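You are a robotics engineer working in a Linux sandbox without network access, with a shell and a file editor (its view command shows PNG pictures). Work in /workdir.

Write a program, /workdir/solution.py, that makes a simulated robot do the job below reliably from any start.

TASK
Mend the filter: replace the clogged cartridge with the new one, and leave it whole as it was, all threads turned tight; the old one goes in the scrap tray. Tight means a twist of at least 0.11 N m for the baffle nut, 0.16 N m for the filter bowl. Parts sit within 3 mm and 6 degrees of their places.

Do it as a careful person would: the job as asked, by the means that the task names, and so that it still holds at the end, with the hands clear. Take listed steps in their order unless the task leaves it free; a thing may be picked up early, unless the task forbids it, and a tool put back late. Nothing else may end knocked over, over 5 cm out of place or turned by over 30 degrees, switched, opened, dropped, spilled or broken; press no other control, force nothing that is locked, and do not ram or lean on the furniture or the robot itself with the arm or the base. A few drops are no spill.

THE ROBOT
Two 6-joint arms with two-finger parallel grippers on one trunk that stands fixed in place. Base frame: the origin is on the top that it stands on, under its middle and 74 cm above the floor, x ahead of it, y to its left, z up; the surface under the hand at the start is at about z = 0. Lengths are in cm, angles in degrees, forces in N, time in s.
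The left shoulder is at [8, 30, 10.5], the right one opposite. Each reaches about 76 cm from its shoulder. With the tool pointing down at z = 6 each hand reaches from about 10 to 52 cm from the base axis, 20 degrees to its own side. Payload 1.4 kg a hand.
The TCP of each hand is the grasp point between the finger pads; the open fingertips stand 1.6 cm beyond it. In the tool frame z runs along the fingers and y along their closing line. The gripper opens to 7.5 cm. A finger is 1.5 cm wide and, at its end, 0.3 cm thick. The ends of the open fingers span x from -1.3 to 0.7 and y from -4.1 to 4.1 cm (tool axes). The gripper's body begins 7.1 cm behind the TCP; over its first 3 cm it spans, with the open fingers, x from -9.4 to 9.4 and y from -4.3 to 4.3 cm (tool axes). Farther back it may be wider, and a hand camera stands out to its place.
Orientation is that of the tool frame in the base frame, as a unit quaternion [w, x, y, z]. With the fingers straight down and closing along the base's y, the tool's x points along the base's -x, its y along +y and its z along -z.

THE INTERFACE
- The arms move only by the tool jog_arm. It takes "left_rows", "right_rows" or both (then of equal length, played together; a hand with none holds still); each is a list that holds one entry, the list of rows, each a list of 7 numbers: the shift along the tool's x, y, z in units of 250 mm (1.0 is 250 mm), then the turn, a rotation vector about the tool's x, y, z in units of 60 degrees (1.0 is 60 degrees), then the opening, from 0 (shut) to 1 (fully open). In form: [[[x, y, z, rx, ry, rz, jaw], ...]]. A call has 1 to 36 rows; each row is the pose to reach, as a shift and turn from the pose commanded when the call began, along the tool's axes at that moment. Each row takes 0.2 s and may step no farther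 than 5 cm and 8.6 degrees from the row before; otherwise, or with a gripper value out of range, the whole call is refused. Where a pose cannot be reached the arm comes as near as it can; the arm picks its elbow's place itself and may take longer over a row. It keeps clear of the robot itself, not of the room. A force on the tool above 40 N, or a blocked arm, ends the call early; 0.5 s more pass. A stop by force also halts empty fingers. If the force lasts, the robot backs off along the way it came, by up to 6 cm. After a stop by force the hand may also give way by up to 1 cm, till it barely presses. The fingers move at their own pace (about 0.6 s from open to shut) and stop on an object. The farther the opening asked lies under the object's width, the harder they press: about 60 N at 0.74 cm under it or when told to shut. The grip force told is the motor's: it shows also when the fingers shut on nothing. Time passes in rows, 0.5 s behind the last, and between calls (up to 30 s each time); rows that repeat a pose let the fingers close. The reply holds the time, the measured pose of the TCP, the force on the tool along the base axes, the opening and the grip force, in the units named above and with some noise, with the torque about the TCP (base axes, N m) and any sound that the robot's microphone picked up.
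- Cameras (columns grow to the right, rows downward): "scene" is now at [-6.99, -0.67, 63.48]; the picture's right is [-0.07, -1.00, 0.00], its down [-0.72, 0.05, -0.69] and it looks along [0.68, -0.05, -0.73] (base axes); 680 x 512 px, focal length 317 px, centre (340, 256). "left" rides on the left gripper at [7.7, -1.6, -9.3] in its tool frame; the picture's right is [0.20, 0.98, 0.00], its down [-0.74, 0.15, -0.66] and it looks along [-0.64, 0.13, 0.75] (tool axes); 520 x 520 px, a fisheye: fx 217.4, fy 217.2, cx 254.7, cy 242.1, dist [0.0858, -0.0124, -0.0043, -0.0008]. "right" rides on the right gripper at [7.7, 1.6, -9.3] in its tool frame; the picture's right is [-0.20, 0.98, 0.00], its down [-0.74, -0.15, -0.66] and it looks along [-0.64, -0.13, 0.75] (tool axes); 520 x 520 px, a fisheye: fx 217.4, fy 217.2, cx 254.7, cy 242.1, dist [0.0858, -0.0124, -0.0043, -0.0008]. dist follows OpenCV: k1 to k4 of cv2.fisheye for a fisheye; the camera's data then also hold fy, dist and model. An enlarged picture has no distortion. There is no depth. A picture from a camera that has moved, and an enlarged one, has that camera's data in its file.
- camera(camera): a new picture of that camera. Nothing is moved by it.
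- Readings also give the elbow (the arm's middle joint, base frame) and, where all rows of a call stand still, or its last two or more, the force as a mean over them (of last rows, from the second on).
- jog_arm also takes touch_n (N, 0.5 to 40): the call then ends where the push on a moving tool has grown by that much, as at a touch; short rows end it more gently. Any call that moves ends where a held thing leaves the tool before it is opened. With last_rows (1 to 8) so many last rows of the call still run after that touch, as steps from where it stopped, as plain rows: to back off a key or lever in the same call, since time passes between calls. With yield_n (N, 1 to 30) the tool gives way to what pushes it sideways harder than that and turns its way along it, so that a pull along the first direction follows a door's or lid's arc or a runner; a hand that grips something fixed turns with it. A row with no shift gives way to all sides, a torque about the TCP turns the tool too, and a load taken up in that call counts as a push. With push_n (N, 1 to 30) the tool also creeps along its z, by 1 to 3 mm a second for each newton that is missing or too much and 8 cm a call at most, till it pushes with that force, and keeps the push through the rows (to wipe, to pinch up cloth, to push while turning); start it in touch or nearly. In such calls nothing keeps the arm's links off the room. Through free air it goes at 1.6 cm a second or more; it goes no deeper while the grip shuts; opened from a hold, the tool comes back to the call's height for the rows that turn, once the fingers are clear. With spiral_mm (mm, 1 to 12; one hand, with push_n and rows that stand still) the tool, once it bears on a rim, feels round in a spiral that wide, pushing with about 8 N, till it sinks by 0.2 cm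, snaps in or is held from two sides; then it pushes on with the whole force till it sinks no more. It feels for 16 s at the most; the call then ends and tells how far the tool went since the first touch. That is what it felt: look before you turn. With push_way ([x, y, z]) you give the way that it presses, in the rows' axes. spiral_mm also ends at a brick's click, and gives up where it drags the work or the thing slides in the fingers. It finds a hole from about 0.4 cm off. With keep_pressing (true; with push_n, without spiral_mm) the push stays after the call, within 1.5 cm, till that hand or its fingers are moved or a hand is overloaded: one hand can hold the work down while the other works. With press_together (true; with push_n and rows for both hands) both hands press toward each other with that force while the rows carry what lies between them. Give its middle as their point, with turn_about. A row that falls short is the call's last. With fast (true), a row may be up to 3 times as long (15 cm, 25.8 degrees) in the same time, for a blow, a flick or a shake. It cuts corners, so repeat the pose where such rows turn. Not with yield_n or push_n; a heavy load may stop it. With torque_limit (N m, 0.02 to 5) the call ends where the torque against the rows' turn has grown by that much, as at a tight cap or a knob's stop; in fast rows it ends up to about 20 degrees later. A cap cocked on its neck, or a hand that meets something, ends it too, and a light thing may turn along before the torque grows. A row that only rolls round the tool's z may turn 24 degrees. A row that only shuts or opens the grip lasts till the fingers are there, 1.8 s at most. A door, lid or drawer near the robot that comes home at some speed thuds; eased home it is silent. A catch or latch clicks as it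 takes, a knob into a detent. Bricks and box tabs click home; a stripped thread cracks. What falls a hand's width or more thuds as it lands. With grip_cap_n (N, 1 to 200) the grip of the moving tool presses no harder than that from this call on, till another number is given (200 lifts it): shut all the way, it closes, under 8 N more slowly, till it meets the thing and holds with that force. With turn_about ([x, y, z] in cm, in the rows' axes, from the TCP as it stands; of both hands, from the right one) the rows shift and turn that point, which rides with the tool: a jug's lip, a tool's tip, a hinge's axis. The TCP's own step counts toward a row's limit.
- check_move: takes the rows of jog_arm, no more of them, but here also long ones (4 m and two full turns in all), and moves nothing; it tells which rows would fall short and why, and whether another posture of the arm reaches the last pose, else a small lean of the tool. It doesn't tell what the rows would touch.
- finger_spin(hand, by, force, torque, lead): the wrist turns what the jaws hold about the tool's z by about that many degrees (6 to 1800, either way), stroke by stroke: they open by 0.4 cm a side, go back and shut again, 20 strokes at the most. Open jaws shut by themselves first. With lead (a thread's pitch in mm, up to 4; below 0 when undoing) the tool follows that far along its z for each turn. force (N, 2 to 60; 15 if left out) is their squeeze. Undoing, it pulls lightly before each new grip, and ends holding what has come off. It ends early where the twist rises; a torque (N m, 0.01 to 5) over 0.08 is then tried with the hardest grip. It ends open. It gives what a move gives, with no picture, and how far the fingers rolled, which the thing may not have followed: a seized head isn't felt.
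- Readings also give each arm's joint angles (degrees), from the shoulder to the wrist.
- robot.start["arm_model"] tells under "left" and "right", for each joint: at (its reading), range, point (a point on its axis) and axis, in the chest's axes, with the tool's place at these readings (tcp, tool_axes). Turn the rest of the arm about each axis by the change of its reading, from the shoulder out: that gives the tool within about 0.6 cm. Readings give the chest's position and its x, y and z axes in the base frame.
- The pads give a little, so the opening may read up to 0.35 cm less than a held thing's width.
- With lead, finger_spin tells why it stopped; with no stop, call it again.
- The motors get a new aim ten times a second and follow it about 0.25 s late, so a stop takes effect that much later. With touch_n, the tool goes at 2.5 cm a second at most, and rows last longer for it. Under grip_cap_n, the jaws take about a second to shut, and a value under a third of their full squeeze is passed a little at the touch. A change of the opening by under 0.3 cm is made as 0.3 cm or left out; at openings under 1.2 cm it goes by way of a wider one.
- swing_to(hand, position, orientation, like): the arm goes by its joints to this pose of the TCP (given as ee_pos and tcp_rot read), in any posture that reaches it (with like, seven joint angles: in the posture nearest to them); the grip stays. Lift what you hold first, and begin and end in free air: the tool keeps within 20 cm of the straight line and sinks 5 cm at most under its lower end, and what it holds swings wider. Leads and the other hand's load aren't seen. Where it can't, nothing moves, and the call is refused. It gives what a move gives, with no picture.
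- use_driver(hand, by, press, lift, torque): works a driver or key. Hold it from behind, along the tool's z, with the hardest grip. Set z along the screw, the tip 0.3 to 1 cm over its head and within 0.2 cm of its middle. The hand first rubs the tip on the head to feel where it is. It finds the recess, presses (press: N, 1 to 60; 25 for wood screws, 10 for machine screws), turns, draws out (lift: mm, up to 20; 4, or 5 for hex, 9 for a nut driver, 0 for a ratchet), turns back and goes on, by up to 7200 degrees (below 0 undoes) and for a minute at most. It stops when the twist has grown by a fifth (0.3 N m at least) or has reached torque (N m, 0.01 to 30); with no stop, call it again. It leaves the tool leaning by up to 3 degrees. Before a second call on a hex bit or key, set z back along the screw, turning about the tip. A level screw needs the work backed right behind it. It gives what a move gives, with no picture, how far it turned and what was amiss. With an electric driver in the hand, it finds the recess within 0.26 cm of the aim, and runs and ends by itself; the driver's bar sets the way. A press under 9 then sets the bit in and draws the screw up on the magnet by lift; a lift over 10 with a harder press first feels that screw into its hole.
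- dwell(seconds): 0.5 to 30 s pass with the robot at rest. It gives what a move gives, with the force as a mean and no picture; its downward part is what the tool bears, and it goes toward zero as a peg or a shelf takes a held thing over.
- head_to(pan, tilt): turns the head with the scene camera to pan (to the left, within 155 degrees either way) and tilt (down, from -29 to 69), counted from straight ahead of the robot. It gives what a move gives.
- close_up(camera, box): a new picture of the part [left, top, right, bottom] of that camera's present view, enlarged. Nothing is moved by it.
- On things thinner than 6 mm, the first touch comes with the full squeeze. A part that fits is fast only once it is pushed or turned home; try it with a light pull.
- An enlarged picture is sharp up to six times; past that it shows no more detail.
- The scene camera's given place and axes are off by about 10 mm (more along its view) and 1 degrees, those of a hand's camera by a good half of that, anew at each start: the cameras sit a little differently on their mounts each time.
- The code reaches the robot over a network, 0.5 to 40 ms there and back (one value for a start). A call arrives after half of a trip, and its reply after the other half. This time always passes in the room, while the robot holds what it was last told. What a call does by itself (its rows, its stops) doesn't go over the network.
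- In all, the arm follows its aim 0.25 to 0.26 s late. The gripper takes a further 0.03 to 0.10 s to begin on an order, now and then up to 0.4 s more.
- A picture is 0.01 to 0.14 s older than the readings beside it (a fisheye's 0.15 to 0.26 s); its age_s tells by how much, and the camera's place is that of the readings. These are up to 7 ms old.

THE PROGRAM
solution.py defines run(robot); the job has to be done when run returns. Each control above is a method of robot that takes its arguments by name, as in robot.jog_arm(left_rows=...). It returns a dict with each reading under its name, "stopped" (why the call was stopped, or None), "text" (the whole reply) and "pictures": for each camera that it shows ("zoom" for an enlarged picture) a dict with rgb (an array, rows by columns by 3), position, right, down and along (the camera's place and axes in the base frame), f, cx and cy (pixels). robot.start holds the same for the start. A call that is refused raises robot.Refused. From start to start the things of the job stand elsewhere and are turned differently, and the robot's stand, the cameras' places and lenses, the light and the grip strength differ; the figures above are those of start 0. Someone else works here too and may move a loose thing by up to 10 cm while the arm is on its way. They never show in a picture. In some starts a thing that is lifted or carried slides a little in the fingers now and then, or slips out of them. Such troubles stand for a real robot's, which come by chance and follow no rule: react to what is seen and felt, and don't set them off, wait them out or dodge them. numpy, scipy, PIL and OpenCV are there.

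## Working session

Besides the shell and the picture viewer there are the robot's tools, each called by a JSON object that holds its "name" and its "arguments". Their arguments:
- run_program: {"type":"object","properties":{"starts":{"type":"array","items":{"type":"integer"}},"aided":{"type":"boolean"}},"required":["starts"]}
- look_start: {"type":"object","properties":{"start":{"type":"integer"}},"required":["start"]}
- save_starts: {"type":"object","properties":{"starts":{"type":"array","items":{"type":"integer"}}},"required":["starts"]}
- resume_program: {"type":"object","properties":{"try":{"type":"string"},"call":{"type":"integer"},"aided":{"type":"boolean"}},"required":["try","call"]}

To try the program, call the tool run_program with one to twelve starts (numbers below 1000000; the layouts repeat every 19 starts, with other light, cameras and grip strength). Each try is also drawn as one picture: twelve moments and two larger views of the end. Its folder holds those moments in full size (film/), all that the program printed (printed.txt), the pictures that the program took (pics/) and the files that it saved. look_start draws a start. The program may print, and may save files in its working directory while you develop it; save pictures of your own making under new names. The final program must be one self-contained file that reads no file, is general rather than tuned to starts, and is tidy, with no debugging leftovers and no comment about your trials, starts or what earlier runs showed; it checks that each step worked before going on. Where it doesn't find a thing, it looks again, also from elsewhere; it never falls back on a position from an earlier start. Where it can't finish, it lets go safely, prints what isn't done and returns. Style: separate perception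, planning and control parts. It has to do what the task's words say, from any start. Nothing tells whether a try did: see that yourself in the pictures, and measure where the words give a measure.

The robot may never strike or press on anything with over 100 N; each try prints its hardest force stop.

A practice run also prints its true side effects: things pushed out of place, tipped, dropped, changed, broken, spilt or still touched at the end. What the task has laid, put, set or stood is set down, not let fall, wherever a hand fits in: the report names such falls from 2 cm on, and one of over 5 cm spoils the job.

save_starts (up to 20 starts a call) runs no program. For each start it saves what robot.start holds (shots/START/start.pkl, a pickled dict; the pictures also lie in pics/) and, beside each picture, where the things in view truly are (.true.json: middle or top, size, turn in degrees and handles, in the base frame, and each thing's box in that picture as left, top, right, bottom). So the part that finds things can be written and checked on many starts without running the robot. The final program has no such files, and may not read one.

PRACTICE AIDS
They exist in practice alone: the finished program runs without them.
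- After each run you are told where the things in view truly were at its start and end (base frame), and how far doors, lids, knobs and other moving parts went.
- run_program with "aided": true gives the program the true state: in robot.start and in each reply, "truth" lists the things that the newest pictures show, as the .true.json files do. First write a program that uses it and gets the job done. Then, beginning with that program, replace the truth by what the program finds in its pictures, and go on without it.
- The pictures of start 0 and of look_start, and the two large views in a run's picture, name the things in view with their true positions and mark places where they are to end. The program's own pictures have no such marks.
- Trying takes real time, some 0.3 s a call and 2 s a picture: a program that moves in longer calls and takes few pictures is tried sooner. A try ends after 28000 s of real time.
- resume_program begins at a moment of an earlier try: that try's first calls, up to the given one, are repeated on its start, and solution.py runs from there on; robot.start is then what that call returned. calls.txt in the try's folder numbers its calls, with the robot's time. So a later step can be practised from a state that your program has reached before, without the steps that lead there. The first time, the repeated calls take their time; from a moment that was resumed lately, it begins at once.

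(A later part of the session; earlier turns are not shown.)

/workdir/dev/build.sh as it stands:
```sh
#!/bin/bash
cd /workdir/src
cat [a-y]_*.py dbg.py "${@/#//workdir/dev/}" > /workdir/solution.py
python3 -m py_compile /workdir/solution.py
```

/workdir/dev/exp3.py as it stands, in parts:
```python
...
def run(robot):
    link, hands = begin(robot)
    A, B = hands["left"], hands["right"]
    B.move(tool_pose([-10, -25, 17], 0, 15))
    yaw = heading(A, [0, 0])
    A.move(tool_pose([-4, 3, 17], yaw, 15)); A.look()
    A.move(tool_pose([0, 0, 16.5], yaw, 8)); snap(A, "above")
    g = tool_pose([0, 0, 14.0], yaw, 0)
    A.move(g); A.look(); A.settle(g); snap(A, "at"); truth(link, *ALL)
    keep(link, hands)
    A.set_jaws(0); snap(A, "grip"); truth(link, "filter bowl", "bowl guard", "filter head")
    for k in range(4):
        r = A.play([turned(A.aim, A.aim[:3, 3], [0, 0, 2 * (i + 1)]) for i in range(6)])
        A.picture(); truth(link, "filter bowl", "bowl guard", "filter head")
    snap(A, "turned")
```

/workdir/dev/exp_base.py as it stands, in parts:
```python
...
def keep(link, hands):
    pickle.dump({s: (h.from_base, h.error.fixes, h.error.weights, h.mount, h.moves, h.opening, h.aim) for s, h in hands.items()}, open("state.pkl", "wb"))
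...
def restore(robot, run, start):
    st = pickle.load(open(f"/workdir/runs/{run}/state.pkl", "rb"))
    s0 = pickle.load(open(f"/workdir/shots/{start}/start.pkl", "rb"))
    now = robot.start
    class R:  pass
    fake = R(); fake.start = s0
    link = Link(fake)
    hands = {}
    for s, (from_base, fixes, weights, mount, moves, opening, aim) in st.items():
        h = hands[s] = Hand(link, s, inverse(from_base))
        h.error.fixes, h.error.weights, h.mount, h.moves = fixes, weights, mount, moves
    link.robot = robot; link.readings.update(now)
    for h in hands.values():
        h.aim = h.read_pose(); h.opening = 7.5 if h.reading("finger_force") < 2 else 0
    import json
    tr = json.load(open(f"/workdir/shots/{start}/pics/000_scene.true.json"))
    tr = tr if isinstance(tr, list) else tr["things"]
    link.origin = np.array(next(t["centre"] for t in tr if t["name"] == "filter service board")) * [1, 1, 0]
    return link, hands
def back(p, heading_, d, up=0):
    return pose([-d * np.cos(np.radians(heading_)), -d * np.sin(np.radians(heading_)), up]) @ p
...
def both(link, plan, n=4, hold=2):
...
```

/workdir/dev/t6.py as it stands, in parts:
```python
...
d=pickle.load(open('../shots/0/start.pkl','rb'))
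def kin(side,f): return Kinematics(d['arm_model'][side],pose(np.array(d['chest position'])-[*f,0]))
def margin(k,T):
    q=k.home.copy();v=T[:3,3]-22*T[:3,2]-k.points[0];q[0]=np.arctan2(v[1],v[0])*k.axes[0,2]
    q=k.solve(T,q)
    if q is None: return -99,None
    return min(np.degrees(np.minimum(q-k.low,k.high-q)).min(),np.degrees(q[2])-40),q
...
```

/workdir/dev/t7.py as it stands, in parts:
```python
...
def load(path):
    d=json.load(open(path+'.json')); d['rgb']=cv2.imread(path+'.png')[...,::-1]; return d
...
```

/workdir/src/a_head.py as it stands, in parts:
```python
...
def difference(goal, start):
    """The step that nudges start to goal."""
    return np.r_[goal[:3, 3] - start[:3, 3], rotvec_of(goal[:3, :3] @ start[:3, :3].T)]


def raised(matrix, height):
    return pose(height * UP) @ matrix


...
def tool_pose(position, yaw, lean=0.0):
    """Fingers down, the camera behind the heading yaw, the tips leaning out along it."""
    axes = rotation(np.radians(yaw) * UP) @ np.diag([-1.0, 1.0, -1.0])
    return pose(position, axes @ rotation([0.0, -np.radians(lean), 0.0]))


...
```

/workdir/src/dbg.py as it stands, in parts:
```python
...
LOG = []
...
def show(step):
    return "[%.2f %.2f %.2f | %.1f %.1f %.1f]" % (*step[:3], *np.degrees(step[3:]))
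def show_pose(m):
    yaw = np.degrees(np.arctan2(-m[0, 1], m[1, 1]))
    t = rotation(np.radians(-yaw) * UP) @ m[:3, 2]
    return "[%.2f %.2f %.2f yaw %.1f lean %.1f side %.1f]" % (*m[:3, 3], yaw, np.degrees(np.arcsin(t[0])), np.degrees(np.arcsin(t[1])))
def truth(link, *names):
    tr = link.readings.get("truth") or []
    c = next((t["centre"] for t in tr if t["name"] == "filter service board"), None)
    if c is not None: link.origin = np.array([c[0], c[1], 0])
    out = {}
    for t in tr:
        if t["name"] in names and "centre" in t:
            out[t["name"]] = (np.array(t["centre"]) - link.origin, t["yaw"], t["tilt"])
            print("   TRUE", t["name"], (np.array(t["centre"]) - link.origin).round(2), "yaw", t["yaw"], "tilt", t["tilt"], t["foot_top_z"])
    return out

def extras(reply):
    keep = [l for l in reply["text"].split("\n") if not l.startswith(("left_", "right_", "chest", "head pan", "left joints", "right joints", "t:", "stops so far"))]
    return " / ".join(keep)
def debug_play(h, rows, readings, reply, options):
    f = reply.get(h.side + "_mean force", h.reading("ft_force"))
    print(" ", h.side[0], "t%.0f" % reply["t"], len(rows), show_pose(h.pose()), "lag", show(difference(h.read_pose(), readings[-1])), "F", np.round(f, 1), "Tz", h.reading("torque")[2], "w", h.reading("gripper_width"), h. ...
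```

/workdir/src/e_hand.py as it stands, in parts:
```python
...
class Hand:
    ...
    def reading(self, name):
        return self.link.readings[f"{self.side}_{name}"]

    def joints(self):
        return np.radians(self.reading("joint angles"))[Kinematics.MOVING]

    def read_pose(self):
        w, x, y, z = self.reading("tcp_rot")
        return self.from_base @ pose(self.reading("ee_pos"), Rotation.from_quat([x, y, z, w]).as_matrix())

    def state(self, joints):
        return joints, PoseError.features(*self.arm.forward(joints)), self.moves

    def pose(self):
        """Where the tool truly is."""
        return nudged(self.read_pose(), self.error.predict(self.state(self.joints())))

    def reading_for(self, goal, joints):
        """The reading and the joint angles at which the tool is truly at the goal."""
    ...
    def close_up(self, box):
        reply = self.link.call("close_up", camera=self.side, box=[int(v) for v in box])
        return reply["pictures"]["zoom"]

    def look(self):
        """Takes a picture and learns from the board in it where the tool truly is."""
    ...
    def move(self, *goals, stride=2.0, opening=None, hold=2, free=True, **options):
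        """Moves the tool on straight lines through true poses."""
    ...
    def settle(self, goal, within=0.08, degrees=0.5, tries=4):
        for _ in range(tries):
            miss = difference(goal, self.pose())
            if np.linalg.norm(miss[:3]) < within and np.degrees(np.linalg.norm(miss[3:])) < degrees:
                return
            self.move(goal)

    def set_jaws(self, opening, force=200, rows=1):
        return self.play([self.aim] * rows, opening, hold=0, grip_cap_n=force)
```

```bash
cd /workdir/dev && cat > t9.py <<'E'
from t6 import *
np.set_printoptions(linewidth=200)
for f in [(34,-1),(29,-1),(34,4),(29,4),(34,9),(34,14),(29,14)]:
  for side in ('left','right'):
    k=kin(side,f);d=-k.points[0,:2];h=np.degrees(np.arctan2(d[1],d[0]))
    out=[]
    for z in (7,10.5,13.5,15):
        r=[]
        for dy in (-90,-45,0,45,90):
            m,q=margin(k,tool_pose([0,0,z],h+dy,0)); r.append('%3.0f'%m)
        out.append(' '.join(r))
    print(f,side[0],'%4.0f d=%.0f'%(h,np.hypot(*d)),' | '.join(out))
E
python3 t9.py
```

```text
(34, -1) l  -48 d=42  15   9   7   9  15 |   7   0  -3   0   7 |  -1 -10 -99 -10  -1 |  -5 -22 -99 -22  -5
(34, -1) r   46 d=40  17  12  10  12  17 |   9   4   1   4   9 |   2  -5  -8  -5   2 |  -2 -10 -16 -10  -2
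(29, -1) l  -53 d=39  19  15  13  15  19 |  11   7   5   7  11 |   4  -1  -3  -1   4 |   0  -5  -8  -5   0
(29, -1) r   52 d=37  20  17  16  17  20 |  13   9   8   9  13 |   6   2   0   2   6 |   2  -2  -4  -2   2
(34, 4) l  -43 d=38  19  16  14  16  19 |  11   8   6   8  11 |   4   0  -2   0   4 |   1  -4  -7  -4   1
(34, 4) r   51 d=44  11   4  -5   4  11 |   2 -12 -99 -12   2 |  -7 -99 -99 -99  -7 | -13 -99 -99 -99 -13
(29, 4) l  -49 d=35  22  20  18  20  22 |  14  12  11  12  14 |   8   5   4   5   8 |   4   1  -0   1   4
(29, 4) r   56 d=41  16  11   9  11  16 |   8   2  -1   2   8 |   0  -7 -12  -7   0 |  -4 -13 -99 -13  -4
(34, 9) l  -37 d=35  22  19  18  19  22 |  14  12  10  12  14 |   7   5   3   5   7 |   4   1  -1   1   4
(34, 9) r   54 d=48  -3 -99 -99 -99  -3 | -99 -99 -99 -99 -99 | -99 -99 -99 -99 -99 | -99 -99 -99 -99 -99
(34, 14) l  -30 d=32  24  22  21  22  24 |  16  14  13  14  16 |   9   7   6   7   9 |   6   4   3   4   6
(34, 14) r   58 d=52 -99 -99 -99 -99 -99 | -99 -99 -99 -99 -99 | -99 -99 -99 -99 -99 | -99 -99 -99 -99 -99
(29, 14) l  -35 d=28  25  24  24  24  25 |  17  16  16  16  17 |  10  10   9  10  10 |   7   6   6   6   7
(29, 14) r   62 d=50 -99 -99 -99 -99 -99 | -99 -99 -99 -99 -99 | -99 -99 -99 -99 -99 | -99 -99 -99 -99 -99
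```

```bash
cd /workdir && cat > dev/exp5.py <<'E'
def yaw_of(m): return np.degrees(np.arctan2(-m[0, 1], m[1, 1]))
def arc(hand, z0, z1, y0, y1, lean, at=(0, 0), **kw):
    n = int(abs(y1 - y0) / 20) + 1
    return hand.move(*[tool_pose([*at, z0 + (z1 - z0) * k / n], y0 + (y1 - y0) * k / n, lean) for k in range(1, n + 1)], **kw)
def shot(hand, name, *names, box=(150, 100, 370, 320)):
    pic = hand.close_up(box)
    LOG.append(dict(name=name, pic=pic, tool=hand.pose(), mount=hand.mount, truth=hand.link.readings.get("truth"), origin=hand.link.origin, side=hand.side, width=hand.reading("gripper_width")))
    pickle.dump(LOG, open("log.pkl", "wb"))
    print("SHOT", name); return truth(hand.link, *names)
G, BO, NU, OC, NC, HD = "bowl guard", "filter bowl", "baffle nut", "clogged cartridge", "cartridge", "filter head"
E
cat > dev/exp6.py <<'E'

def run(robot):
    link, hands = restore(robot, "013_start5", 5)
    A, B = hands["left"], hands["right"]
    st = pickle.load(open("/workdir/runs/013_start5/state.pkl", "rb"))
    A.aim, B.aim = st["left"][-1], st["right"][-1]
    both(link, [(A, A.reading_for(tool_pose([0.2, -0.08, 10.0], -69.7, 58), A.joints())[0]), (B, B.reading_for(tool_pose([0, 0, 13.6], 110, 72) @ pose([0, 0, -0.3]), B.joints())[0])], 6)
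    shot(A, "relaxed", G, HD)
    A.set_jaws(7.5); shot(A, "released", G, HD)
    A.move(back(A.pose(), -70, 6, 1.5)); B.set_jaws(3); B.move(back(B.pose(), 110, 5, 2))
    B.move(tool_pose([-8, -25, 18], 45, 25))
    A.move(tool_pose([-4, 5, 17], -30, 25)); A.look()
    g = tool_pose([0, 0, 10.0], -30, 22)
    A.move(raised(g, 5), g); A.look(); A.settle(g); shot(A, "guard open", G, HD)
    A.set_jaws(0, 30); shot(A, "guard held", G, HD)
    for dz in (1, 3, 6, 9.5):
        A.move(raised(g, dz), stride=0.7); shot(A, "guard up", G, HD)
    p = tool_pose([-4.5, 20.5, 5.8], 0, 22)
    A.move(raised(p, 13), raised(p, 1.5)); A.look(); shot(A, "guard over", G)
    A.move(raised(p, -1), stride=0.5, touch_n=4); shot(A, "guard down", G)
    A.set_jaws(7.5); A.move(raised(p, 10)); shot(A, "guard parked", G)
    A.move(tool_pose([0, 0, 17], -30, 15)); A.look(); shot(A, "bowl above", BO, HD)
    b = tool_pose([0, 0, 8.2], -90, 15)
    A.move(tool_pose([0, 0, 8.2], -30, 15)); A.look(); arc(A, 8.2, 8.2, -30, -90, 15); A.look(); A.settle(b)
    keep(link, hands)
    z = 8.2
    for k in range(9):
        A.set_jaws(0, 25)
        if k == 0:
            for y in range(-90, -50, 5): arc(A, z, z, y, y + 5, 15, free=False)
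            arc(A, z, z + 0.067, -50, 30, 15, free=False)
        else: arc(A, z, z + 0.067, -90, 30, 15, free=False)
        z += 0.067
        if k == 0: A.look()
        if k >= 3: A.move(raised(A.pose(), 0.4), free=False)
        t = shot(A, "bowl turned", BO, HD)
        if BO in t and HD in t and t[BO][0][2] - t[HD][0][2] > 3.85 + 0.067 * (k + 1) + 0.15: break
        if k >= 3: A.move(tool_pose([0, 0, z], 30, 15), free=False)
        A.set_jaws(6); arc(A, z, z, 30, -90, 15)
    keep(link, hands)
E
dev/build.sh exp_base.py exp5.py exp6.py
```

```text
(no output)
```

{"name": "resume_program", "arguments": {"try": "013_start5", "call": 45, "aided": true}}

```text
start 5: the program ran to its end; ended at 236 s after 108 calls; force stops 0; side effects: none; picture: runs/014_start5/film.png
truly, at the start (base frame, cm): cartridge middle [30.3, 26.2, 2.5], turned 45.0 degrees; baffle nut middle [34.0, 14.0, 9.0], turned -90.0 degrees; filter bowl middle [34.0, 14.0, 9.0], turned -90.0 degrees; bowl guard middle [34.0, 14.0, 7.9], turned -90.0 degrees; clogged cartridge middle [34.0, 14.0, 6.6], turned -90.0 degrees; scrap tray top [38.5, -3.5, 1.2], turned -90.0 degrees; yellow cloth middle [26.6, -33.0, 1.7], its own corners [[36.7, -30.4, 0.8], [34.6, -38.5, 0.1], [21.4, -36.5, 0.1], [21.7, -22.9, 0.1]], 29% lying open; filter head middle [34.0, 14.0, 5.2], turned -90.0 degrees; filter service board middle [34.0, 14.0, 1.0], turned -90.0 degrees; filter leaflet middle [58.2, 7.7, 13.3], turned -93.0 degrees; scrap tray middle [38.5, -3.5, 2.2], turned -90.0 degrees; grey t-shirt middle [30.7, 61.7, 4.4], its own corners (two of the hem, then the upper outer ends) [[31.6, 52.3, 0.4], [28.8, 62.7, 0.2], [43.6, 53.6, 1.2], [24.8, 54.8, 0.1]], the middle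 of its top edge [34.0, 72.7, 0.4], 12% lying open
truly, at the end (base frame, cm): cartridge middle [30.3, 26.2, 2.5], turned 45.0 degrees; baffle nut middle [34.0, 14.0, 9.0], turned -89.0 degrees; filter bowl middle [34.0, 14.0, 9.6], turned -92.0 degrees; bowl guard middle [29.1, 34.4, 3.7], turned -60.0 degrees; clogged cartridge middle [34.0, 14.0, 6.6], turned -89.0 degrees; scrap tray top [38.5, -3.5, 1.2], turned -90.0 degrees; filter head middle [34.0, 14.0, 5.2], turned -89.0 degrees; filter service board middle [34.0, 14.0, 1.0], turned -90.0 degrees; scrap tray middle [38.5, -3.5, 2.2], turned -90.0 degrees; filter leaflet middle [58.2, 7.7, 13.3], turned -93.0 degrees; yellow cloth middle [26.6, -33.0, 1.7], its own corners [[36.7, -30.4, 0.8], [34.6, -38.5, 0.1], [21.4, -36.5, 0.1], [21.7, -22.9, 0.1]], 29% lying open
3 [0.12 -0.01 8.73 yaw 29.9 lean 15.0 side 0.3] lag [0.12 -0.01 0.06 | 0.2 0.2 -0.1] F [ 0.8 -0.9  0.4] Tz -0.03 w 4.32 21.7 j4 64 j6 57 
  l t201 1 [0.12 -0.06 8.71 yaw 29.8 lean 15.3 side 0.3] lag [0.12 -0.06 0.04 | 0.5 -0.1 -0.2] F [ 2.  -1.2  0.7] Tz -0.02 w 6.03 0.1 j4 64 j6 57 
  l t206 23 [0.05 0.03 8.69 yaw -89.7 lean 15.4 side 0.2] lag [0.05 0.03 0.02 | -0.4 -0.3 0.3] F [-1.2  0.1 -0.7] Tz 0.05 w 6.03 0.1 j4 63 j6 -61 
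  l t207 1 [-0.06 0.02 8.70 yaw -89.8 lean 15.3 side -0.3] lag [-0.06 0.02 0.04 | -0.3 0.3 0.2] F [-1.   0.3 -0.4] Tz 0.03 w 4.32 21.9 j4 64 j6 -62 
  l t212 23 [0.07 0.05 8.72 yaw 29.9 lean 14.9 side -0.3] lag [0.07 0.04 -0.02 | -0.3 -0.1 -0.1] F [-0.1  0.3  1.2] Tz -0.03 w 4.32 22.4 j4 63 j6 56 
  l t214 3 [0.12 0.04 8.99 yaw 29.9 lean 14.9 side -0.1] lag [0.05 -0.01 -0.12 | 0.1 0.1 0.0] F [-1.7  0.8 -4.9] Tz -0.04 w 4.32 22.0 j4 64 j6 56 
SHOT bowl turned
   TRUE filter bowl [0.1 0.  9.8] yaw 148.0 tilt 1 [5.1, 14.6]
   TRUE filter head [0.  0.  5.4] yaw -89.0 tilt 1 [1.1, 9.8]
  l t215 3 [0.05 0.03 8.74 yaw 30.0 lean 14.9 side -0.1] lag [0.05 0.02 -0.00 | -0.2 0.0 -0.0] F [ 1.  -0.6  1.1] Tz -0.02 w 4.32 22.6 j4 63 j6 57 
  l t216 1 [0.06 0.10 8.70 yaw 30.2 lean 14.9 side -0.2] lag [0.05 0.09 -0.03 | -0.2 0.0 0.2] F [ 1.7 -1.1  0.6] Tz -0.06 w 6.03 0.2 j4 63 j6 57 
  l t221 23 [-0.09 -0.03 8.81 yaw -89.8 lean 15.1 side -0.1] lag [-0.08 -0.03 0.07 | -0.0 0.1 0.2] F [-3.2  1.2 -1.1] Tz 0.01 w 6.03 0.1 j4 64 j6 -61 
  l t222 1 [-0.12 -0.06 8.81 yaw -89.7 lean 14.9 side -0.2] lag [-0.11 -0.06 0.07 | 0.1 0.2 0.3] F [-1.   0.3  0. ] Tz -0.02 w 4.32 22.4 j4 64 j6 -61 
  l t228 23 [0.07 -0.03 8.87 yaw 29.8 lean 15.2 side -0.2] lag [0.07 -0.03 0.06 | -0.1 -0.3 -0.2] F [-0.9  1.   0. ] Tz -0.05 w 4.32 22.1 j4 63 j6 57 
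  l t229 3 [0.08 -0.03 9.22 yaw 29.9 lean 15.2 side -0.1] lag [0.01 -0.01 -0.05 | 0.1 0.0 0.1] F [-1.5  1.1 -4.2] Tz -0.01 w 4.32 22.3 j4 64 j6 57 
SHOT bowl turned
   TRUE filter bowl [ 0.  0. 10.] yaw -92.0 tilt 0 [5.3, 14.7]
   TRUE filter head [0.  0.  5.5] yaw -89.0 tilt 0 [1.1, 9.9]
  l t230 3 [0.04 0.00 8.88 yaw 29.9 lean 15.2 side -0.1] lag [0.04 0.00 0.07 | 0.0 -0.2 -0.1] F [ 2.1 -1.5 -0.7] Tz 0.0 w 4.32 22.1 j4 63 j6 57 
  l t231 1 [-0.01 -0.04 8.89 yaw 29.9 lean 15.2 side -0.1] lag [-0.01 -0.04 0.08 | 0.0 -0.2 -0.1] F [ 0.9 -0.6 -0.6] Tz 0.05 w 6.03 0.1 j4 63 j6 57 
  l t236 23 [0.04 -0.01 8.73 yaw -89.8 lean 14.9 side -0.1] lag [0.04 -0.01 -0.07 | 0.1 0.1 0.2] F [-0.4  0.4 -0.6] Tz 0.06 w 6.03 0.1 j4 64 j6 -61
```

```bash
cd /workdir && cat runs/014_start5/printed.txt | sed -E 's/ j4 .* j6 -?[0-9]+//; s/ side / s /; s/yaw /y/; s/lean /l/' | cut -c1-170 | head -105
```

```text
  l t52 6 [0.12 -0.10 10.13 y-69.2 l57.7 s 0.3] lag [-0.08 -0.01 0.12 | 0.5 -0.4 0.5] F [-0.9  1.8  2.4] Tz -0.04 w 4.99 57.4 
  r t52 6 [-0.15 -0.16 13.81 y110.7 l72.4 s -0.1] lag [-0.26 0.11 0.11 | 0.5 -0.3 0.7] F [-0.6  2.2 -1. ] Tz -0.05 w 0.69 34.5 
SHOT relaxed
   TRUE bowl guard [0.  0.  8.5] y-89.0 tilt 3 [5.4, 11.6]
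   TRUE filter head [0.  0.  5.2] y-89.0 tilt 0 [0.8, 9.5]
  l t53 1 [0.13 -0.15 10.06 y-69.2 l57.7 s 0.3] lag [-0.07 -0.06 0.05 | 0.5 -0.4 0.5] F [0.2 0.9 1.3] Tz -0.04 w 7.47 0.2 
SHOT released
   TRUE bowl guard [0. 0. 8.] y-91.0 tilt 0 [5.1, 11.0]
   TRUE filter head [0.  0.  5.2] y-89.0 tilt 0 [0.8, 9.5]
  l t55 6 [-1.85 5.58 11.36 y-69.3 l57.5 s 0.1] lag [0.06 0.09 -0.19 | 0.1 0.3 -0.1] F [ 0.3 -0.3 -1.5] Tz -0.01 w 7.47 0.1 
  r t56 1 [-0.02 -0.21 13.88 y110.6 l72.4 s -0.0] lag [-0.13 0.06 0.18 | 0.4 -0.0 0.6] F [-2.2 -0.6 -0.6] Tz 0.05 w 2.99 0.0 
  r t57 5 [1.85 -5.03 15.48 y109.5 l71.9 s 0.1] lag [0.18 -0.11 -0.39 | -0.6 0.3 -1.1] F [ 0.   0.4 -1.9] Tz -0.02 w 2.99 0.1 
  r t61 16 [-8.04 -24.97 18.25 y45.5 l25.1 s -0.0] lag [-0.05 0.02 0.25 | 0.0 -0.1 0.5] F [ 1.  -0.1 -0.9] Tz 0.02 w 2.99 0.1 
  l t64 11 [-4.09 4.96 17.05 y-30.4 l25.3 s 0.1] lag [-0.09 -0.04 0.04 | -0.1 -0.3 -0.4] F [-1.3  1.5 -1.7] Tz -0.04 w 7.47 0.0 
fix surprise [-0.08 -0.06 -0.00 | 0.1 0.0 0.1] sd [0.02 0.04 0.02]
  l t66 9 [0.03 0.01 10.11 y-30.0 l21.8 s -0.3] lag [0.02 0.01 0.12 | -0.1 0.3 0.0] F [ 0.4 -0.   1.1] Tz 0.0 w 7.47 0.0 
fix surprise [-0.12 -0.08 -0.04 | 0.2 -0.2 0.1] sd [0.02 0.04 0.02]
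  l t67 3 [0.02 -0.01 9.95 y-29.8 l22.0 s 0.1] lag [0.02 -0.01 -0.06 | 0.2 -0.1 0.2] F [ 0.5 -0.2  0.1] Tz 0.0 w 7.47 0.1 
SHOT guard open
   TRUE bowl guard [0. 0. 8.] y-90.0 tilt 0 [5.1, 10.9]
   TRUE filter head [0.  0.  5.2] y-89.0 tilt 0 [0.8, 9.5]
  l t69 1 [0.06 -0.05 9.99 y-29.8 l22.0 s 0.1] lag [0.06 -0.05 -0.02 | 0.2 -0.1 0.2] F [-0.4  0.4 -0.3] Tz 0.03 w 5.11 27.1 
SHOT guard held
   TRUE bowl guard [0. 0. 8.] y-90.0 tilt 0 [5.1, 10.9]
   TRUE filter head [0.  0.  5.2] y-89.0 tilt 0 [0.8, 9.5]
  l t70 4 [0.02 -0.05 10.92 y-29.7 l21.9 s 0.2] lag [0.02 -0.05 -0.08 | 0.2 -0.1 0.3] F [ 0.4  0.2 -1.5] Tz -0.04 w 5.11 26.5 
SHOT guard up
   TRUE bowl guard [0.  0.  8.9] y-90.0 tilt 0 [6.0, 11.9]
   TRUE filter head [0.  0.  5.2] y-89.0 tilt 0 [0.8, 9.5]
  l t72 5 [-0.07 0.00 12.94 y-30.2 l22.2 s -0.0] lag [-0.08 0.00 -0.06 | -0.1 -0.1 -0.2] F [-1.4  0.7 -1.7] Tz 0.02 w 5.11 26.8 
SHOT guard up
   TRUE bowl guard [-0.1  0.  11. ] y-90.0 tilt 0 [8.1, 13.9]
   TRUE filter head [0.  0.  5.2] y-89.0 tilt 0 [0.8, 9.5]
  l t74 7 [0.08 0.13 16.05 y-30.3 l22.2 s -0.0] lag [0.08 0.13 0.05 | -0.1 -0.1 -0.3] F [-0.4  0.4 -0.9] Tz -0.01 w 5.11 26.8 
SHOT guard up
   TRUE bowl guard [ 0.   0.1 14.1] y-91.0 tilt 0 [11.2, 17.0]
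   TRUE filter head [0.  0.  5.2] y-89.0 tilt 0 [0.8, 9.5]
  l t76 7 [-0.04 0.05 19.58 y-30.0 l22.3 s -0.1] lag [-0.04 0.04 0.07 | -0.2 -0.2 0.0] F [-2.   1.6 -2.5] Tz 0.0 w 5.11 26.8 
SHOT guard up
   TRUE bowl guard [ 0.   0.1 17.6] y-90.0 tilt 0 [14.7, 20.5]
   TRUE filter head [0.  0.  5.2] y-89.0 tilt 0 [0.8, 9.5]
  l t80 19 [-4.62 20.50 7.34 y0.5 l21.6 s 0.1] lag [-0.12 0.00 0.04 | 0.2 0.4 0.5] F [ 0.3 -0.3  0.6] Tz 0.0 w 5.11 26.3 
fix surprise [0.21 -0.08 -0.09 | -0.5 -0.1 -0.1] sd [0.02 0.05 0.08]
SHOT guard over
   TRUE bowl guard [-4.7 20.3  5.4] y-60.0 tilt 0 [2.5, 8.4]
  l t82 7 [-4.62 20.38 5.53 y-0.1 l21.9 s -0.1] lag [-0.10 -0.12 0.72 | -0.2 0.1 -0.1] F [-1.8 -0.7  1.1] Tz -0.03 w 5.11 27.5 stopped in row 6 (left hand): the force on 
SHOT guard down
   TRUE bowl guard [-4.9 20.4  3.7] y-60.0 tilt 0 [0.8, 6.6]
  l t83 1 [-4.60 20.41 5.52 y0.0 l21.8 s -0.1] lag [0.02 0.02 -0.01 | -0.0 0.1 0.1] F [-1.8 -0.6 -0.3] Tz 0.01 w 7.5 0.0 
  l t85 8 [-4.41 20.53 15.70 y-0.0 l22.0 s 0.1] lag [0.09 0.03 -0.10 | 0.1 0.0 -0.0] F [-1.7 -0.1 -1.5] Tz 0.0 w 7.5 0.1 
SHOT guard parked
   TRUE bowl guard [-4.9 20.4  3.7] y-60.0 tilt 0 [0.8, 6.6]
  l t88 13 [-0.08 -0.08 17.20 y-30.0 l15.3 s 0.2] lag [-0.07 -0.08 0.20 | 0.1 -0.4 -0.0] F [ 0.8 -0.3  0.1] Tz 0.02 w 7.5 0.0 
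fix surprise [-0.01 -0.12 -0.01 | -0.0 -0.1 0.0] sd [0.03 0.05 0.02]
SHOT bowl above
   TRUE filter bowl [0. 0. 9.] y-89.0 tilt 0 [4.3, 13.7]
   TRUE filter head [0.  0.  5.2] y-89.0 tilt 0 [0.8, 9.5]
  l t90 7 [0.07 -0.05 8.21 y-29.9 l14.9 s 0.0] lag [0.07 -0.05 0.01 | 0.1 0.1 0.1] F [-0.2 -0.5  1.1] Tz 0.02 w 7.5 0.0 
fix surprise [-0.05 -0.04 0.02 | -0.0 0.0 -0.1] sd [0.02 0.04 0.02]
  l t94 14 [-0.01 0.16 8.03 y-89.9 l15.1 s 0.2] lag [-0.02 0.16 -0.18 | -0.1 -0.2 0.1] F [ 1.  -0.8  0.3] Tz 0.03 w 7.5 0.1 
fix surprise [-0.05 -0.04 0.05 | 0.4 -0.5 0.2] sd [0.14 0.18 0.02]
  l t95 3 [-0.00 -0.03 8.34 y-90.1 l14.8 s -0.3] lag [0.00 -0.02 0.15 | 0.2 0.3 -0.1] F [-2.4  1.5 -1. ] Tz 0.0 w 7.5 0.0 
  l t96 3 [-0.09 0.00 8.23 y-90.1 l15.1 s -0.1] lag [-0.09 0.00 0.04 | -0.1 0.1 -0.1] F [ 2.2 -0.9  0.6] Tz 0.03 w 7.5 0.1 
  l t97 3 [0.03 -0.07 8.20 y-90.1 l15.2 s 0.1] lag [0.03 -0.07 -0.01 | -0.2 -0.1 -0.1] F [-2.   1.1 -0.4] Tz -0.03 w 7.5 0.0 
  l t100 1 [-0.06 -0.02 8.15 y-90.1 l15.2 s -0.1] lag [-0.06 -0.02 -0.05 | -0.2 0.1 -0.0] F [ 0.1 -0.   0.3] Tz -0.02 w 4.32 23.0 
  l t101 3 [-0.12 -0.04 8.16 y-86.7 l15.3 s 0.2] lag [-0.12 -0.04 -0.04 | -0.3 -0.2 -1.7] F [ 3.4 -0.9  2.2] Tz -0.28 w 4.32 22.7 
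  l t102 3 [-0.07 -0.01 8.14 y-81.7 l15.2 s 0.2] lag [-0.07 -0.01 -0.06 | -0.3 -0.2 -1.7] F [1.  0.2 1.1] Tz -0.29 w 4.32 22.9 
  l t103 3 [-0.03 -0.03 8.13 y-76.5 l15.0 s -0.2] lag [-0.03 -0.04 -0.06 | -0.1 0.2 -1.4] F [-0.9  1.1  0.3] Tz -0.21 w 4.32 22.3 
  l t104 3 [-0.03 -0.02 8.15 y-71.2 l15.2 s 0.1] lag [-0.03 -0.03 -0.06 | -0.2 -0.1 -1.2] F [ 0.7 -0.2  0.5] Tz -0.18 w 4.32 23.4 
  l t106 3 [-0.02 -0.05 8.14 y-65.7 l15.3 s 0.2] lag [-0.03 -0.05 -0.07 | -0.2 -0.2 -0.7] F [ 0.6 -0.1  0.3] Tz -0.1 w 4.32 22.9 
  l t107 3 [0.01 -0.05 8.16 y-60.8 l15.3 s -0.0] lag [0.01 -0.05 -0.04 | -0.3 -0.1 -0.8] F [-0.6  0.3  0.2] Tz -0.06 w 4.32 23.2 
  l t108 3 [0.04 -0.02 8.16 y-55.5 l15.4 s -0.0] lag [0.04 -0.03 -0.04 | -0.4 -0.2 -0.4] F [ 0.7 -0.3  0.6] Tz -0.06 w 4.32 23.1 
  l t109 3 [0.04 -0.03 8.14 y-50.5 l15.4 s -0.1] lag [0.04 -0.04 -0.07 | -0.4 -0.2 -0.5] F [ 1.4 -0.8  0.9] Tz -0.05 w 4.32 23.4 
  l t113 17 [0.05 0.05 8.12 y29.6 l15.1 s -0.0] lag [0.05 0.05 -0.15 | 0.0 -0.1 -0.4] F [-1.2  1.3 -0.1] Tz -0.05 w 4.32 22.4 
fix surprise [0.02 -0.04 0.06 | -0.3 -0.0 0.1] sd [0.02 0.11 0.02]
SHOT bowl turned
   TRUE filter bowl [0.  0.  9.1] y30.0 tilt 0 [4.4, 13.8]
   TRUE filter head [0.  0.  5.2] y-89.0 tilt 0 [0.8, 9.5]
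  l t114 1 [0.06 -0.06 8.18 y29.9 l15.2 s -0.3] lag [0.04 -0.00 -0.15 | 0.1 -0.3 -0.2] F [-0.9  0.8 -0.2] Tz -0.01 w 6.03 0.0 
  l t119 23 [-0.02 -0.04 8.35 y-89.5 l15.1 s 0.1] lag [-0.02 -0.04 0.08 | -0.1 -0.1 0.5] F [-1.9  0.8 -0.6] Tz 0.03 w 6.03 0.1 
  l t121 1 [-0.10 -0.04 8.37 y-89.6 l15.1 s -0.2] lag [-0.10 -0.04 0.10 | -0.1 0.2 0.4] F [-0.3  0.1  0.1] Tz 0.04 w 4.32 22.7 
  l t126 23 [0.08 0.02 8.40 y29.6 l15.0 s -0.1] lag [0.08 0.01 0.06 | -0.2 -0.0 -0.4] F [ 0.2 -0.3  1.5] Tz -0.02 w 4.32 22.9 
SHOT bowl turned
   TRUE filter bowl [0.  0.  9.2] y150.0 tilt 0 [4.4, 13.9]
   TRUE filter head [0.  0.  5.2] y-89.0 tilt 0 [0.8, 9.5]
  l t127 1 [0.06 -0.03 8.40 y29.7 l14.9 s -0.3] lag [0.06 -0.04 0.06 | -0.3 -0.1 -0.2] F [ 1.  -0.8  0.5] Tz -0.03 w 6.03 0.0 
  l t132 23 [-0.04 0.01 8.34 y-89.3 l15.1 s -0.0] lag [-0.04 0.01 0.00 | -0.1 0.0 0.7] F [-2.2  0.7 -0.9] Tz 0.05 w 6.03 0.0 
  l t134 1 [-0.09 -0.01 8.37 y-89.3 l15.0 s -0.2] lag [-0.09 -0.01 0.03 | 0.1 0.2 0.7] F [-0.  -0.3  0.1] Tz -0.03 w 4.32 22.3 
  l t139 23 [0.02 -0.03 8.41 y30.0 l15.1 s -0.2] lag [0.02 -0.03 0.00 | -0.2 -0.2 -0.0] F [-2.   1.5  0.3] Tz -0.02 w 4.32 22.1 
SHOT bowl turned
   TRUE filter bowl [0.  0.  9.2] y-91.0 tilt 0 [4.5, 13.9]
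   TRUE filter head [0.  0.  5.2] y-89.0 tilt 0 [0.8, 9.5]
  l t140 1 [-0.05 0.02 8.43 y30.3 l14.7 s 0.2] lag [-0.05 0.02 0.03 | 0.0 0.3 0.3] F [-1.8  1.4 -0.8] Tz -0.01 w 6.03 0.0 
  l t145 23 [-0.01 0.04 8.37 y-89.7 l15.1 s 0.2] lag [-0.01 0.04 -0.03 | -0.1 -0.2 0.3] F [-1.5  0.1 -0.6] Tz 0.02 w 6.03 0.2 
  l t147 1 [-0.09 -0.01 8.38 y-89.8 l15.1 s -0.1] lag [-0.09 -0.01 -0.02 | -0.0 0.1 0.2] F [-0.5  0.1  0. ] Tz 0.0 w 4.32 22.5 
  l t152 23 [0.02 -0.01 8.42 y29.6 l15.3 s -0.2] lag [0.02 -0.01 -0.05 | -0.1 -0.4 -0.4] F [-0.3  0.5  1. ] Tz -0.03 w 4.32 22.0 
  l t153 3 [-0.01 -0.05 8.55 y29.6 l15.3 s -0.2] lag [-0.03 -0.04 -0.27 | -0.0 -0.0 -0.0] F [-0.5  0.6 -4.4] Tz -0.05 w 4.32 22.4 
SHOT bowl turned
   TRUE filter bowl [0.  0.  9.4] y29.0 tilt 0 [4.7, 14.1]
   TRUE filter head [0.  0.  5.3] y-89.0 tilt 0 [0.9, 9.6]
  l t154 3 [-0.03 -0.04 8.43 y29.9 l15.4 s -0.3] lag [-0.02 -0.04 -0.04 | -0.1 -0.5 -0.1] F [ 3.1 -1.8  2.2] Tz -0.07 w 4.32 22.6 
  l t155 1 [-0.03 -0.09 8.43 y30.1 l15.3 s -0.3] lag [-0.02 -0.09 -0.04 | -0.1 -0.4 0.1] F [ 1.7 -0.7  0.7] Tz -0.03 w 6.03 0.1 
  l t160 23 [-0.04 0.12 8.44 y-89.7 l14.6 s -0.3] lag [-0.04 0.12 -0.02 | 0.4 0.3 0.3] F [ 0.1 -0.1  0.1] Tz 0.02 w 6.03 0.0 
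  l t162 1 [-0.09 0.09 8.44 y-89.9 l14.6 s -0.4] lag [-0.09 0.09 -0.02 | 0.4 0.5 0.1] F [-0.4 -0.1  0.3] Tz 0.01 w 4.32 22.6 
  l t167 23 [-0.02 -0.04 8.51 y29.9 l14.7 s -0.2] lag [-0.02 -0.04 -0.02 | -0.3 0.1 -0.1] F [-1.7  0.8  0.6] Tz -0.05 w 4.32 22.4 
```

```bash
cd /workdir && python3 - <<'E'
s=open('dev/exp_base.py').read()
s=s.replace('''        h.aim = h.read_pose(); h.opening = 7.5 if h.reading("finger_force") < 2 else 0''','''        h.aim = h.read_pose(); h.opening = h.reading("gripper_width") if h.reading("finger_force") < 2 else 0''')
open('dev/exp_base.py','w').write(s)
s=open('src/dbg.py').read()
s=s.replace('''show_pose(h.pose()), "lag", show(difference(h.read_pose(), readings[-1])), "F", np.round(f, 1), "Tz", h.reading("torque")[2], "w", h.reading("gripper_width"), h.reading("finger_force"), "j4 %.0f j6 %.0f" % (h.reading("joint angles")[4], h.reading("joint angles")[6]), extras(reply))''','''show_pose(h.pose()), "lag", show(difference(h.read_pose(), readings[-1])), "F %.0f %.0f %.1f" % tuple(f), "Tz", h.reading("torque")[2], "w", h.reading("gripper_width"), "%.0f" % h.reading("finger_force"), "j4 %.0f" % h.reading("joint angles")[4], extras(reply)[:150])''')
s=s.replace('''"[%.2f %.2f %.2f yaw %.1f lean %.1f side %.1f]"''','''"[%.2f %.2f %.2f y%.0f l%.0f s%.0f]"''')
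s=s.replace('''"[%.2f %.2f %.2f | %.1f %.1f %.1f]"''','''"[%.2f %.2f %.2f|%.1f %.1f %.1f]"''')
s=s.replace('''"yaw", t["yaw"], "tilt", t["tilt"]''','''"y", t["yaw"], "t", t["tilt"]''')
open('src/dbg.py','w').write(s)
E
cat > dev/exp6.py <<'E'

def run(robot):
    link, hands = restore(robot, "014_start5", 5)
    A, B = hands["left"], hands["right"]
    z = 8.8
    done = False
    for k in range(4):
        A.set_jaws(0, 25)
        for y in range(-90, 30, 40):
            arc(A, z, z + 0.022, y, y + 40, 15, free=False); z += 0.022
            A.move(raised(A.pose(), 0.5), free=False)
            t = shot(A, "bowl turned", BO, HD)
            if t[HD][0][2] < 5.32 and t[BO][0][2] > 9.9: done = True; break
            A.move(tool_pose([0, 0, z], y + 40, 15), free=False)
        if done: break
        A.set_jaws(6); arc(A, z, z, 30, -90, 15)
    y = yaw_of(A.pose())
    arc(A, z + 0.5, z + 1.5, y, -30, 15); shot(A, "bowl up", BO, HD)
    A.move(tool_pose([0, 0, 14.7], -30, 15), stride=1); A.look(); shot(A, "bowl up", BO, HD)
    p = tool_pose([5.5, 19.5, 4.7], -10, 15)
    A.move(raised(p, 10), raised(p, 1.0)); A.look(); shot(A, "bowl over", BO)
    A.move(raised(p, -1), stride=0.5, touch_n=4); shot(A, "bowl down", BO)
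    A.set_jaws(7.5); A.move(raised(p, 8)); shot(A, "bowl parked", BO)
    A.move(tool_pose([0, 0, 15], -30, 15)); A.look(); shot(A, "nut above", NU, HD)
    z = 10.45
    A.set_jaws(4)
    arc(A, 15, z, -30, -90, 15); A.settle(tool_pose([0, 0, z], -90, 15)); shot(A, "nut open", NU, HD)
    keep(link, hands)
    A.set_jaws(0, 25); shot(A, "nut held", NU, HD)
    for y in range(-90, -50, 5): arc(A, z, z, y, y + 5, 15, free=False)
    arc(A, z, z + 0.03, -50, 30, 15, free=False); shot(A, "nut turned", NU, HD)
    keep(link, hands)
E
dev/build.sh exp_base.py exp5.py exp6.py
```

```text
(no output)
```

{"name": "resume_program", "arguments": {"try": "014_start5", "call": 108, "aided": true}}

```text
start 5: the program ran to its end; ended at 272 s after 93 calls; force stops 0; side effects: filter head tipped; filter head was pushed out of place; picture: runs/015_start5/film.png
truly, at the start (base frame, cm): cartridge middle [30.3, 26.2, 2.5], turned 45.0 degrees; baffle nut middle [34.0, 14.0, 9.0], turned -90.0 degrees; filter bowl middle [34.0, 14.0, 9.0], turned -90.0 degrees; bowl guard middle [34.0, 14.0, 7.9], turned -90.0 degrees; clogged cartridge middle [34.0, 14.0, 6.6], turned -90.0 degrees; scrap tray top [38.5, -3.5, 1.2], turned -90.0 degrees; yellow cloth middle [26.6, -33.0, 1.7], its own corners [[36.7, -30.4, 0.8], [34.6, -38.5, 0.1], [21.4, -36.5, 0.1], [21.7, -22.9, 0.1]], 29% lying open; filter head middle [34.0, 14.0, 5.2], turned -90.0 degrees; filter service board middle [34.0, 14.0, 1.0], turned -90.0 degrees; filter leaflet middle [58.2, 7.7, 13.3], turned -93.0 degrees; scrap tray middle [38.5, -3.5, 2.2], turned -90.0 degrees; grey t-shirt middle [30.7, 61.7, 4.4], its own corners (two of the hem, then the upper outer ends) [[31.6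, 52.3, 0.4], [28.8, 62.7, 0.2], [43.6, 53.6, 1.2], [24.8, 54.8, 0.1]], the middle of its top edge [34.0, 72.7, 0.4], 12% lying open
truly, at the end (base frame, cm): cartridge middle [30.3, 26.2, 2.5], turned 45.0 degrees; baffle nut middle [28.3, -2.3, 3.4], turned 15.0 degrees; filter bowl middle [28.4, -2.6, 3.4], turned 15.0 degrees; bowl guard middle [29.1, 34.4, 3.7], turned -60.0 degrees; clogged cartridge middle [27.7, 0.1, 3.4], turned 15.0 degrees; scrap tray top [38.5, -3.5, 1.2], turned -90.0 degrees; filter service board middle [34.0, 14.0, 1.0], turned -90.0 degrees; filter head middle [27.3, 1.5, 3.4], turned 15.0 degrees; scrap tray middle [38.5, -3.5, 2.2], turned -90.0 degrees; filter leaflet middle [58.2, 7.7, 13.3], turned -93.0 degrees; yellow cloth middle [26.6, -33.0, 1.7], its own corners [[36.7, -30.4, 0.8], [34.6, -38.5, 0.1], [21.4, -36.5, 0.1], [21.7, -22.9, 0.1]], 29% lying open
7 [5.48 19.40 12.51 y-10 l15 s-0] lag [-0.03 -0.10 -0.19|-0.3 0.1 -0.3] F 1 0 -1.0 Tz -0.02 w 7.5 0 j4 65 
SHOT bowl parked
   TRUE filter bowl [0.  1.6 9.8] y -93.0 t 13 [4.7, 14.9]
  l t250 13 [0.58 -0.09 15.56 y-30 l17 s0] lag [0.59 -0.09 0.53|-0.7 -1.7 0.2] F -0 1 2.4 Tz 0.02 w 7.5 0 j4 69 
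fix surprise [0.04 0.09 0.05|0.0 -0.2 0.2] sd [0.04 0.05 0.02]
SHOT nut above
   TRUE baffle nut [-1.6 -4.3 10.2] y -92.0 t 10 [9.2, 11.2]
   TRUE filter head [-1.5 -3.7  6.3] y -92.0 t 10 [1.4, 11.3]
  l t251 1 [0.38 0.09 15.49 y-30 l16 s0] lag [0.34 0.01 0.43|-0.2 -1.1 0.1] F 0 1 0.9 Tz -0.02 w 3.98 0 j4 69 
  l t254 14 [-0.36 0.01 10.17 y-90 l15 s-1] lag [-0.36 0.01 -0.26|0.0 1.1 -0.0] F 0 -0 0.2 Tz 0.0 w 3.98 0 j4 68 
  l t256 3 [-0.07 0.06 10.42 y-90 l15 s-0] lag [-0.07 0.06 -0.03|0.0 0.2 0.2] F 0 0 -1.2 Tz 0.0 w 3.98 0 j4 68 
  l t257 3 [-0.00 -0.01 10.50 y-90 l15 s0] lag [0.00 -0.01 0.05|0.2 -0.2 -0.3] F 1 0 -0.1 Tz 0.02 w 3.98 0 j4 68 
SHOT nut open
   TRUE baffle nut [ -5.7 -16.3   3.4] y 15.0 t 90 [1.8, 5.0]
   TRUE filter head [ -6.7 -12.5   3.4] y 15.0 t 90 [0.8, 6.0]
  l t259 1 [0.04 0.01 10.47 y-90 l15 s0] lag [0.04 0.01 0.02|0.1 -0.1 -0.2] F -0 0 0.2 Tz -0.03 w 0.0 0 j4 68 
SHOT nut held
   TRUE baffle nut [ -5.7 -16.3   3.4] y 15.0 t 90 [1.8, 5.0]
   TRUE filter head [ -6.7 -12.5   3.4] y 15.0 t 90 [0.8, 6.0]
  l t260 3 [-0.00 -0.02 10.45 y-85 l15 s0] lag [0.00 -0.02 -0.01|0.0 -0.2 -0.3] F 2 -1 0.7 Tz -0.02 w 0.0 0 j4 66 
  l t262 3 [0.01 -0.01 10.44 y-81 l15 s-0] lag [0.01 -0.01 -0.01|-0.2 0.1 -0.7] F 1 -0 -0.2 Tz 0.02 w 0.0 0 j4 65 
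  l t263 3 [0.04 -0.03 10.46 y-76 l15 s0] lag [0.04 -0.03 0.01|-0.0 -0.1 -0.6] F -1 1 -0.5 Tz 0.0 w 0.0 0 j4 64 
  l t264 3 [0.06 0.00 10.47 y-70 l15 s0] lag [0.06 0.00 0.02|-0.1 -0.3 -0.3] F 1 0 -0.4 Tz 0.0 w 0.0 0 j4 63 
  l t265 3 [0.07 -0.09 10.45 y-66 l15 s0] lag [0.07 -0.09 0.00|0.0 -0.3 -0.6] F 1 -0 0.4 Tz 0.01 w 0.0 0 j4 62 
  l t266 3 [0.05 -0.03 10.40 y-61 l15 s0] lag [0.05 -0.03 -0.05|0.2 -0.2 -0.6] F 2 -1 1.1 Tz -0.01 w 0.0 0 j4 61 
  l t267 3 [0.07 -0.01 10.42 y-55 l15 s0] lag [0.07 -0.01 -0.03|0.1 -0.3 -0.5] F 2 -1 1.0 Tz 0.01 w 0.0 0 j4 60 
  l t268 3 [0.08 -0.07 10.46 y-50 l15 s-0] lag [0.08 -0.07 0.01|-0.2 -0.1 -0.5] F 0 0 -0.1 Tz 0.02 w 0.0 0 j4 60 
  l t272 17 [0.05 -0.05 10.49 y29 l15 s-0] lag [0.05 -0.05 0.01|-0.3 -0.1 -0.7] F -2 2 -1.2 Tz -0.02 w 0.0 0 j4 67 
SHOT nut turned
   TRUE baffle nut [ -5.7 -16.3   3.4] y 15.0 t 90 [1.8, 5.0]
   TRUE filter head [ -6.7 -12.5   3.4] y 15.0 t 90 [0.8, 6.0]
```

```bash
cd /workdir && cat runs/015_start5/printed.txt | grep -E "TRUE|heard|stopped" | cut -c1-170 | head -40
```

```text
   TRUE filter bowl [0.1 0.  9.8] y -171.0 t 1 [5.1, 14.6]
   TRUE filter head [0.  0.  5.8] y -89.0 t 1 [1.4, 10.2]
   TRUE filter bowl [0.  0.  9.9] y -131.0 t 0 [5.2, 14.6]
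   TRUE filter head [0.  0.  5.9] y -89.0 t 0 [1.5, 10.3]
   TRUE filter bowl [0.  0.  9.8] y -91.0 t 0 [5.1, 14.5]
   TRUE filter head [0.  0.  5.8] y -89.0 t 0 [1.4, 10.1]
   TRUE filter bowl [0.  0.  9.6] y -51.0 t 0 [4.9, 14.3]
   TRUE filter head [0.  0.  5.5] y -89.0 t 0 [1.2, 9.9]
   TRUE filter bowl [0.  0.  9.6] y -12.0 t 0 [4.9, 14.4]
   TRUE filter head [0.  0.  5.5] y -89.0 t 0 [1.2, 9.9]
   TRUE filter bowl [0.  0.  9.7] y 29.0 t 1 [5.0, 14.5]
   TRUE filter head [0.  0.  5.6] y -90.0 t 1 [1.2, 10.0]
   TRUE filter bowl [0.1 0.  9.7] y 68.0 t 1 [5.0, 14.4]
   TRUE filter head [0.  0.  5.6] y -89.0 t 1 [1.2, 10.0]
   TRUE filter bowl [0.  0.  9.7] y 108.0 t 0 [5.0, 14.5]
   TRUE filter head [0.  0.  5.6] y -89.0 t 0 [1.2, 9.9]
   TRUE filter bowl [ 0.1 -0.1  9.8] y 148.0 t 1 [5.1, 14.6]
   TRUE filter head [0.  0.  5.6] y -89.0 t 1 [1.2, 10.0]
   TRUE filter bowl [0.  0.  9.6] y -172.0 t 0 [4.9, 14.3]
   TRUE filter head [0.  0.  5.4] y -89.0 t 0 [1.0, 9.7]
   TRUE filter bowl [0.  0.  9.6] y -132.0 t 0 [4.9, 14.3]
   TRUE filter head [0.  0.  5.4] y -89.0 t 0 [1.0, 9.7]
   TRUE filter bowl [0.  0.  9.7] y -92.0 t 0 [5.0, 14.4]
   TRUE filter head [0.  0.  5.4] y -89.0 t 0 [1.0, 9.8]
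   TRUE filter bowl [0.  0.  9.4] y -92.0 t 0 [4.7, 14.1]
   TRUE filter head [0.  0.  5.2] y -89.0 t 0 [0.8, 9.5]
   TRUE filter bowl [0.  0.  9.4] y -92.0 t 0 [4.7, 14.1]
   TRUE filter head [0.  0.  5.2] y -89.0 t 0 [0.8, 9.5]
   TRUE filter bowl [0.  1.6 9.8] y -93.0 t 13 [4.7, 14.9]
   TRUE filter bowl [0.  1.6 9.8] y -93.0 t 13 [4.7, 14.9]
   TRUE filter bowl [0.  1.6 9.8] y -93.0 t 13 [4.7, 14.9]
   TRUE baffle nut [-1.6 -4.3 10.2] y -92.0 t 10 [9.2, 11.2]
   TRUE filter head [-1.5 -3.7  6.3] y -92.0 t 10 [1.4, 11.3]
   TRUE baffle nut [ -5.7 -16.3   3.4] y 15.0 t 90 [1.8, 5.0]
   TRUE filter head [ -6.7 -12.5   3.4] y 15.0 t 90 [0.8, 6.0]
   TRUE baffle nut [ -5.7 -16.3   3.4] y 15.0 t 90 [1.8, 5.0]
   TRUE filter head [ -6.7 -12.5   3.4] y 15.0 t 90 [0.8, 6.0]
   TRUE baffle nut [ -5.7 -16.3   3.4] y 15.0 t 90 [1.8, 5.0]
   TRUE filter head [ -6.7 -12.5   3.4] y 15.0 t 90 [0.8, 6.0]
```

```bash
cd /workdir && head -3 runs/014_start5/calls.txt; tail -2 runs/014_start5/calls.txt; python3 - <<'E'
s=open('dev/exp6.py').read()
s=s.replace("range(4)","range(6)").replace("    y = yaw_of(A.pose())\n","    if not done: return\n    y = yaw_of(A.pose())\n")
open('dev/exp6.py','w').write(s)
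E
dev/build.sh exp_base.py exp5.py exp6.py
```

```text
1 1.9 s jog_arm
2 4.4 s jog_arm
3 4.4 s close_up
152 230.7 s jog_arm
153 235.9 s jog_arm
```

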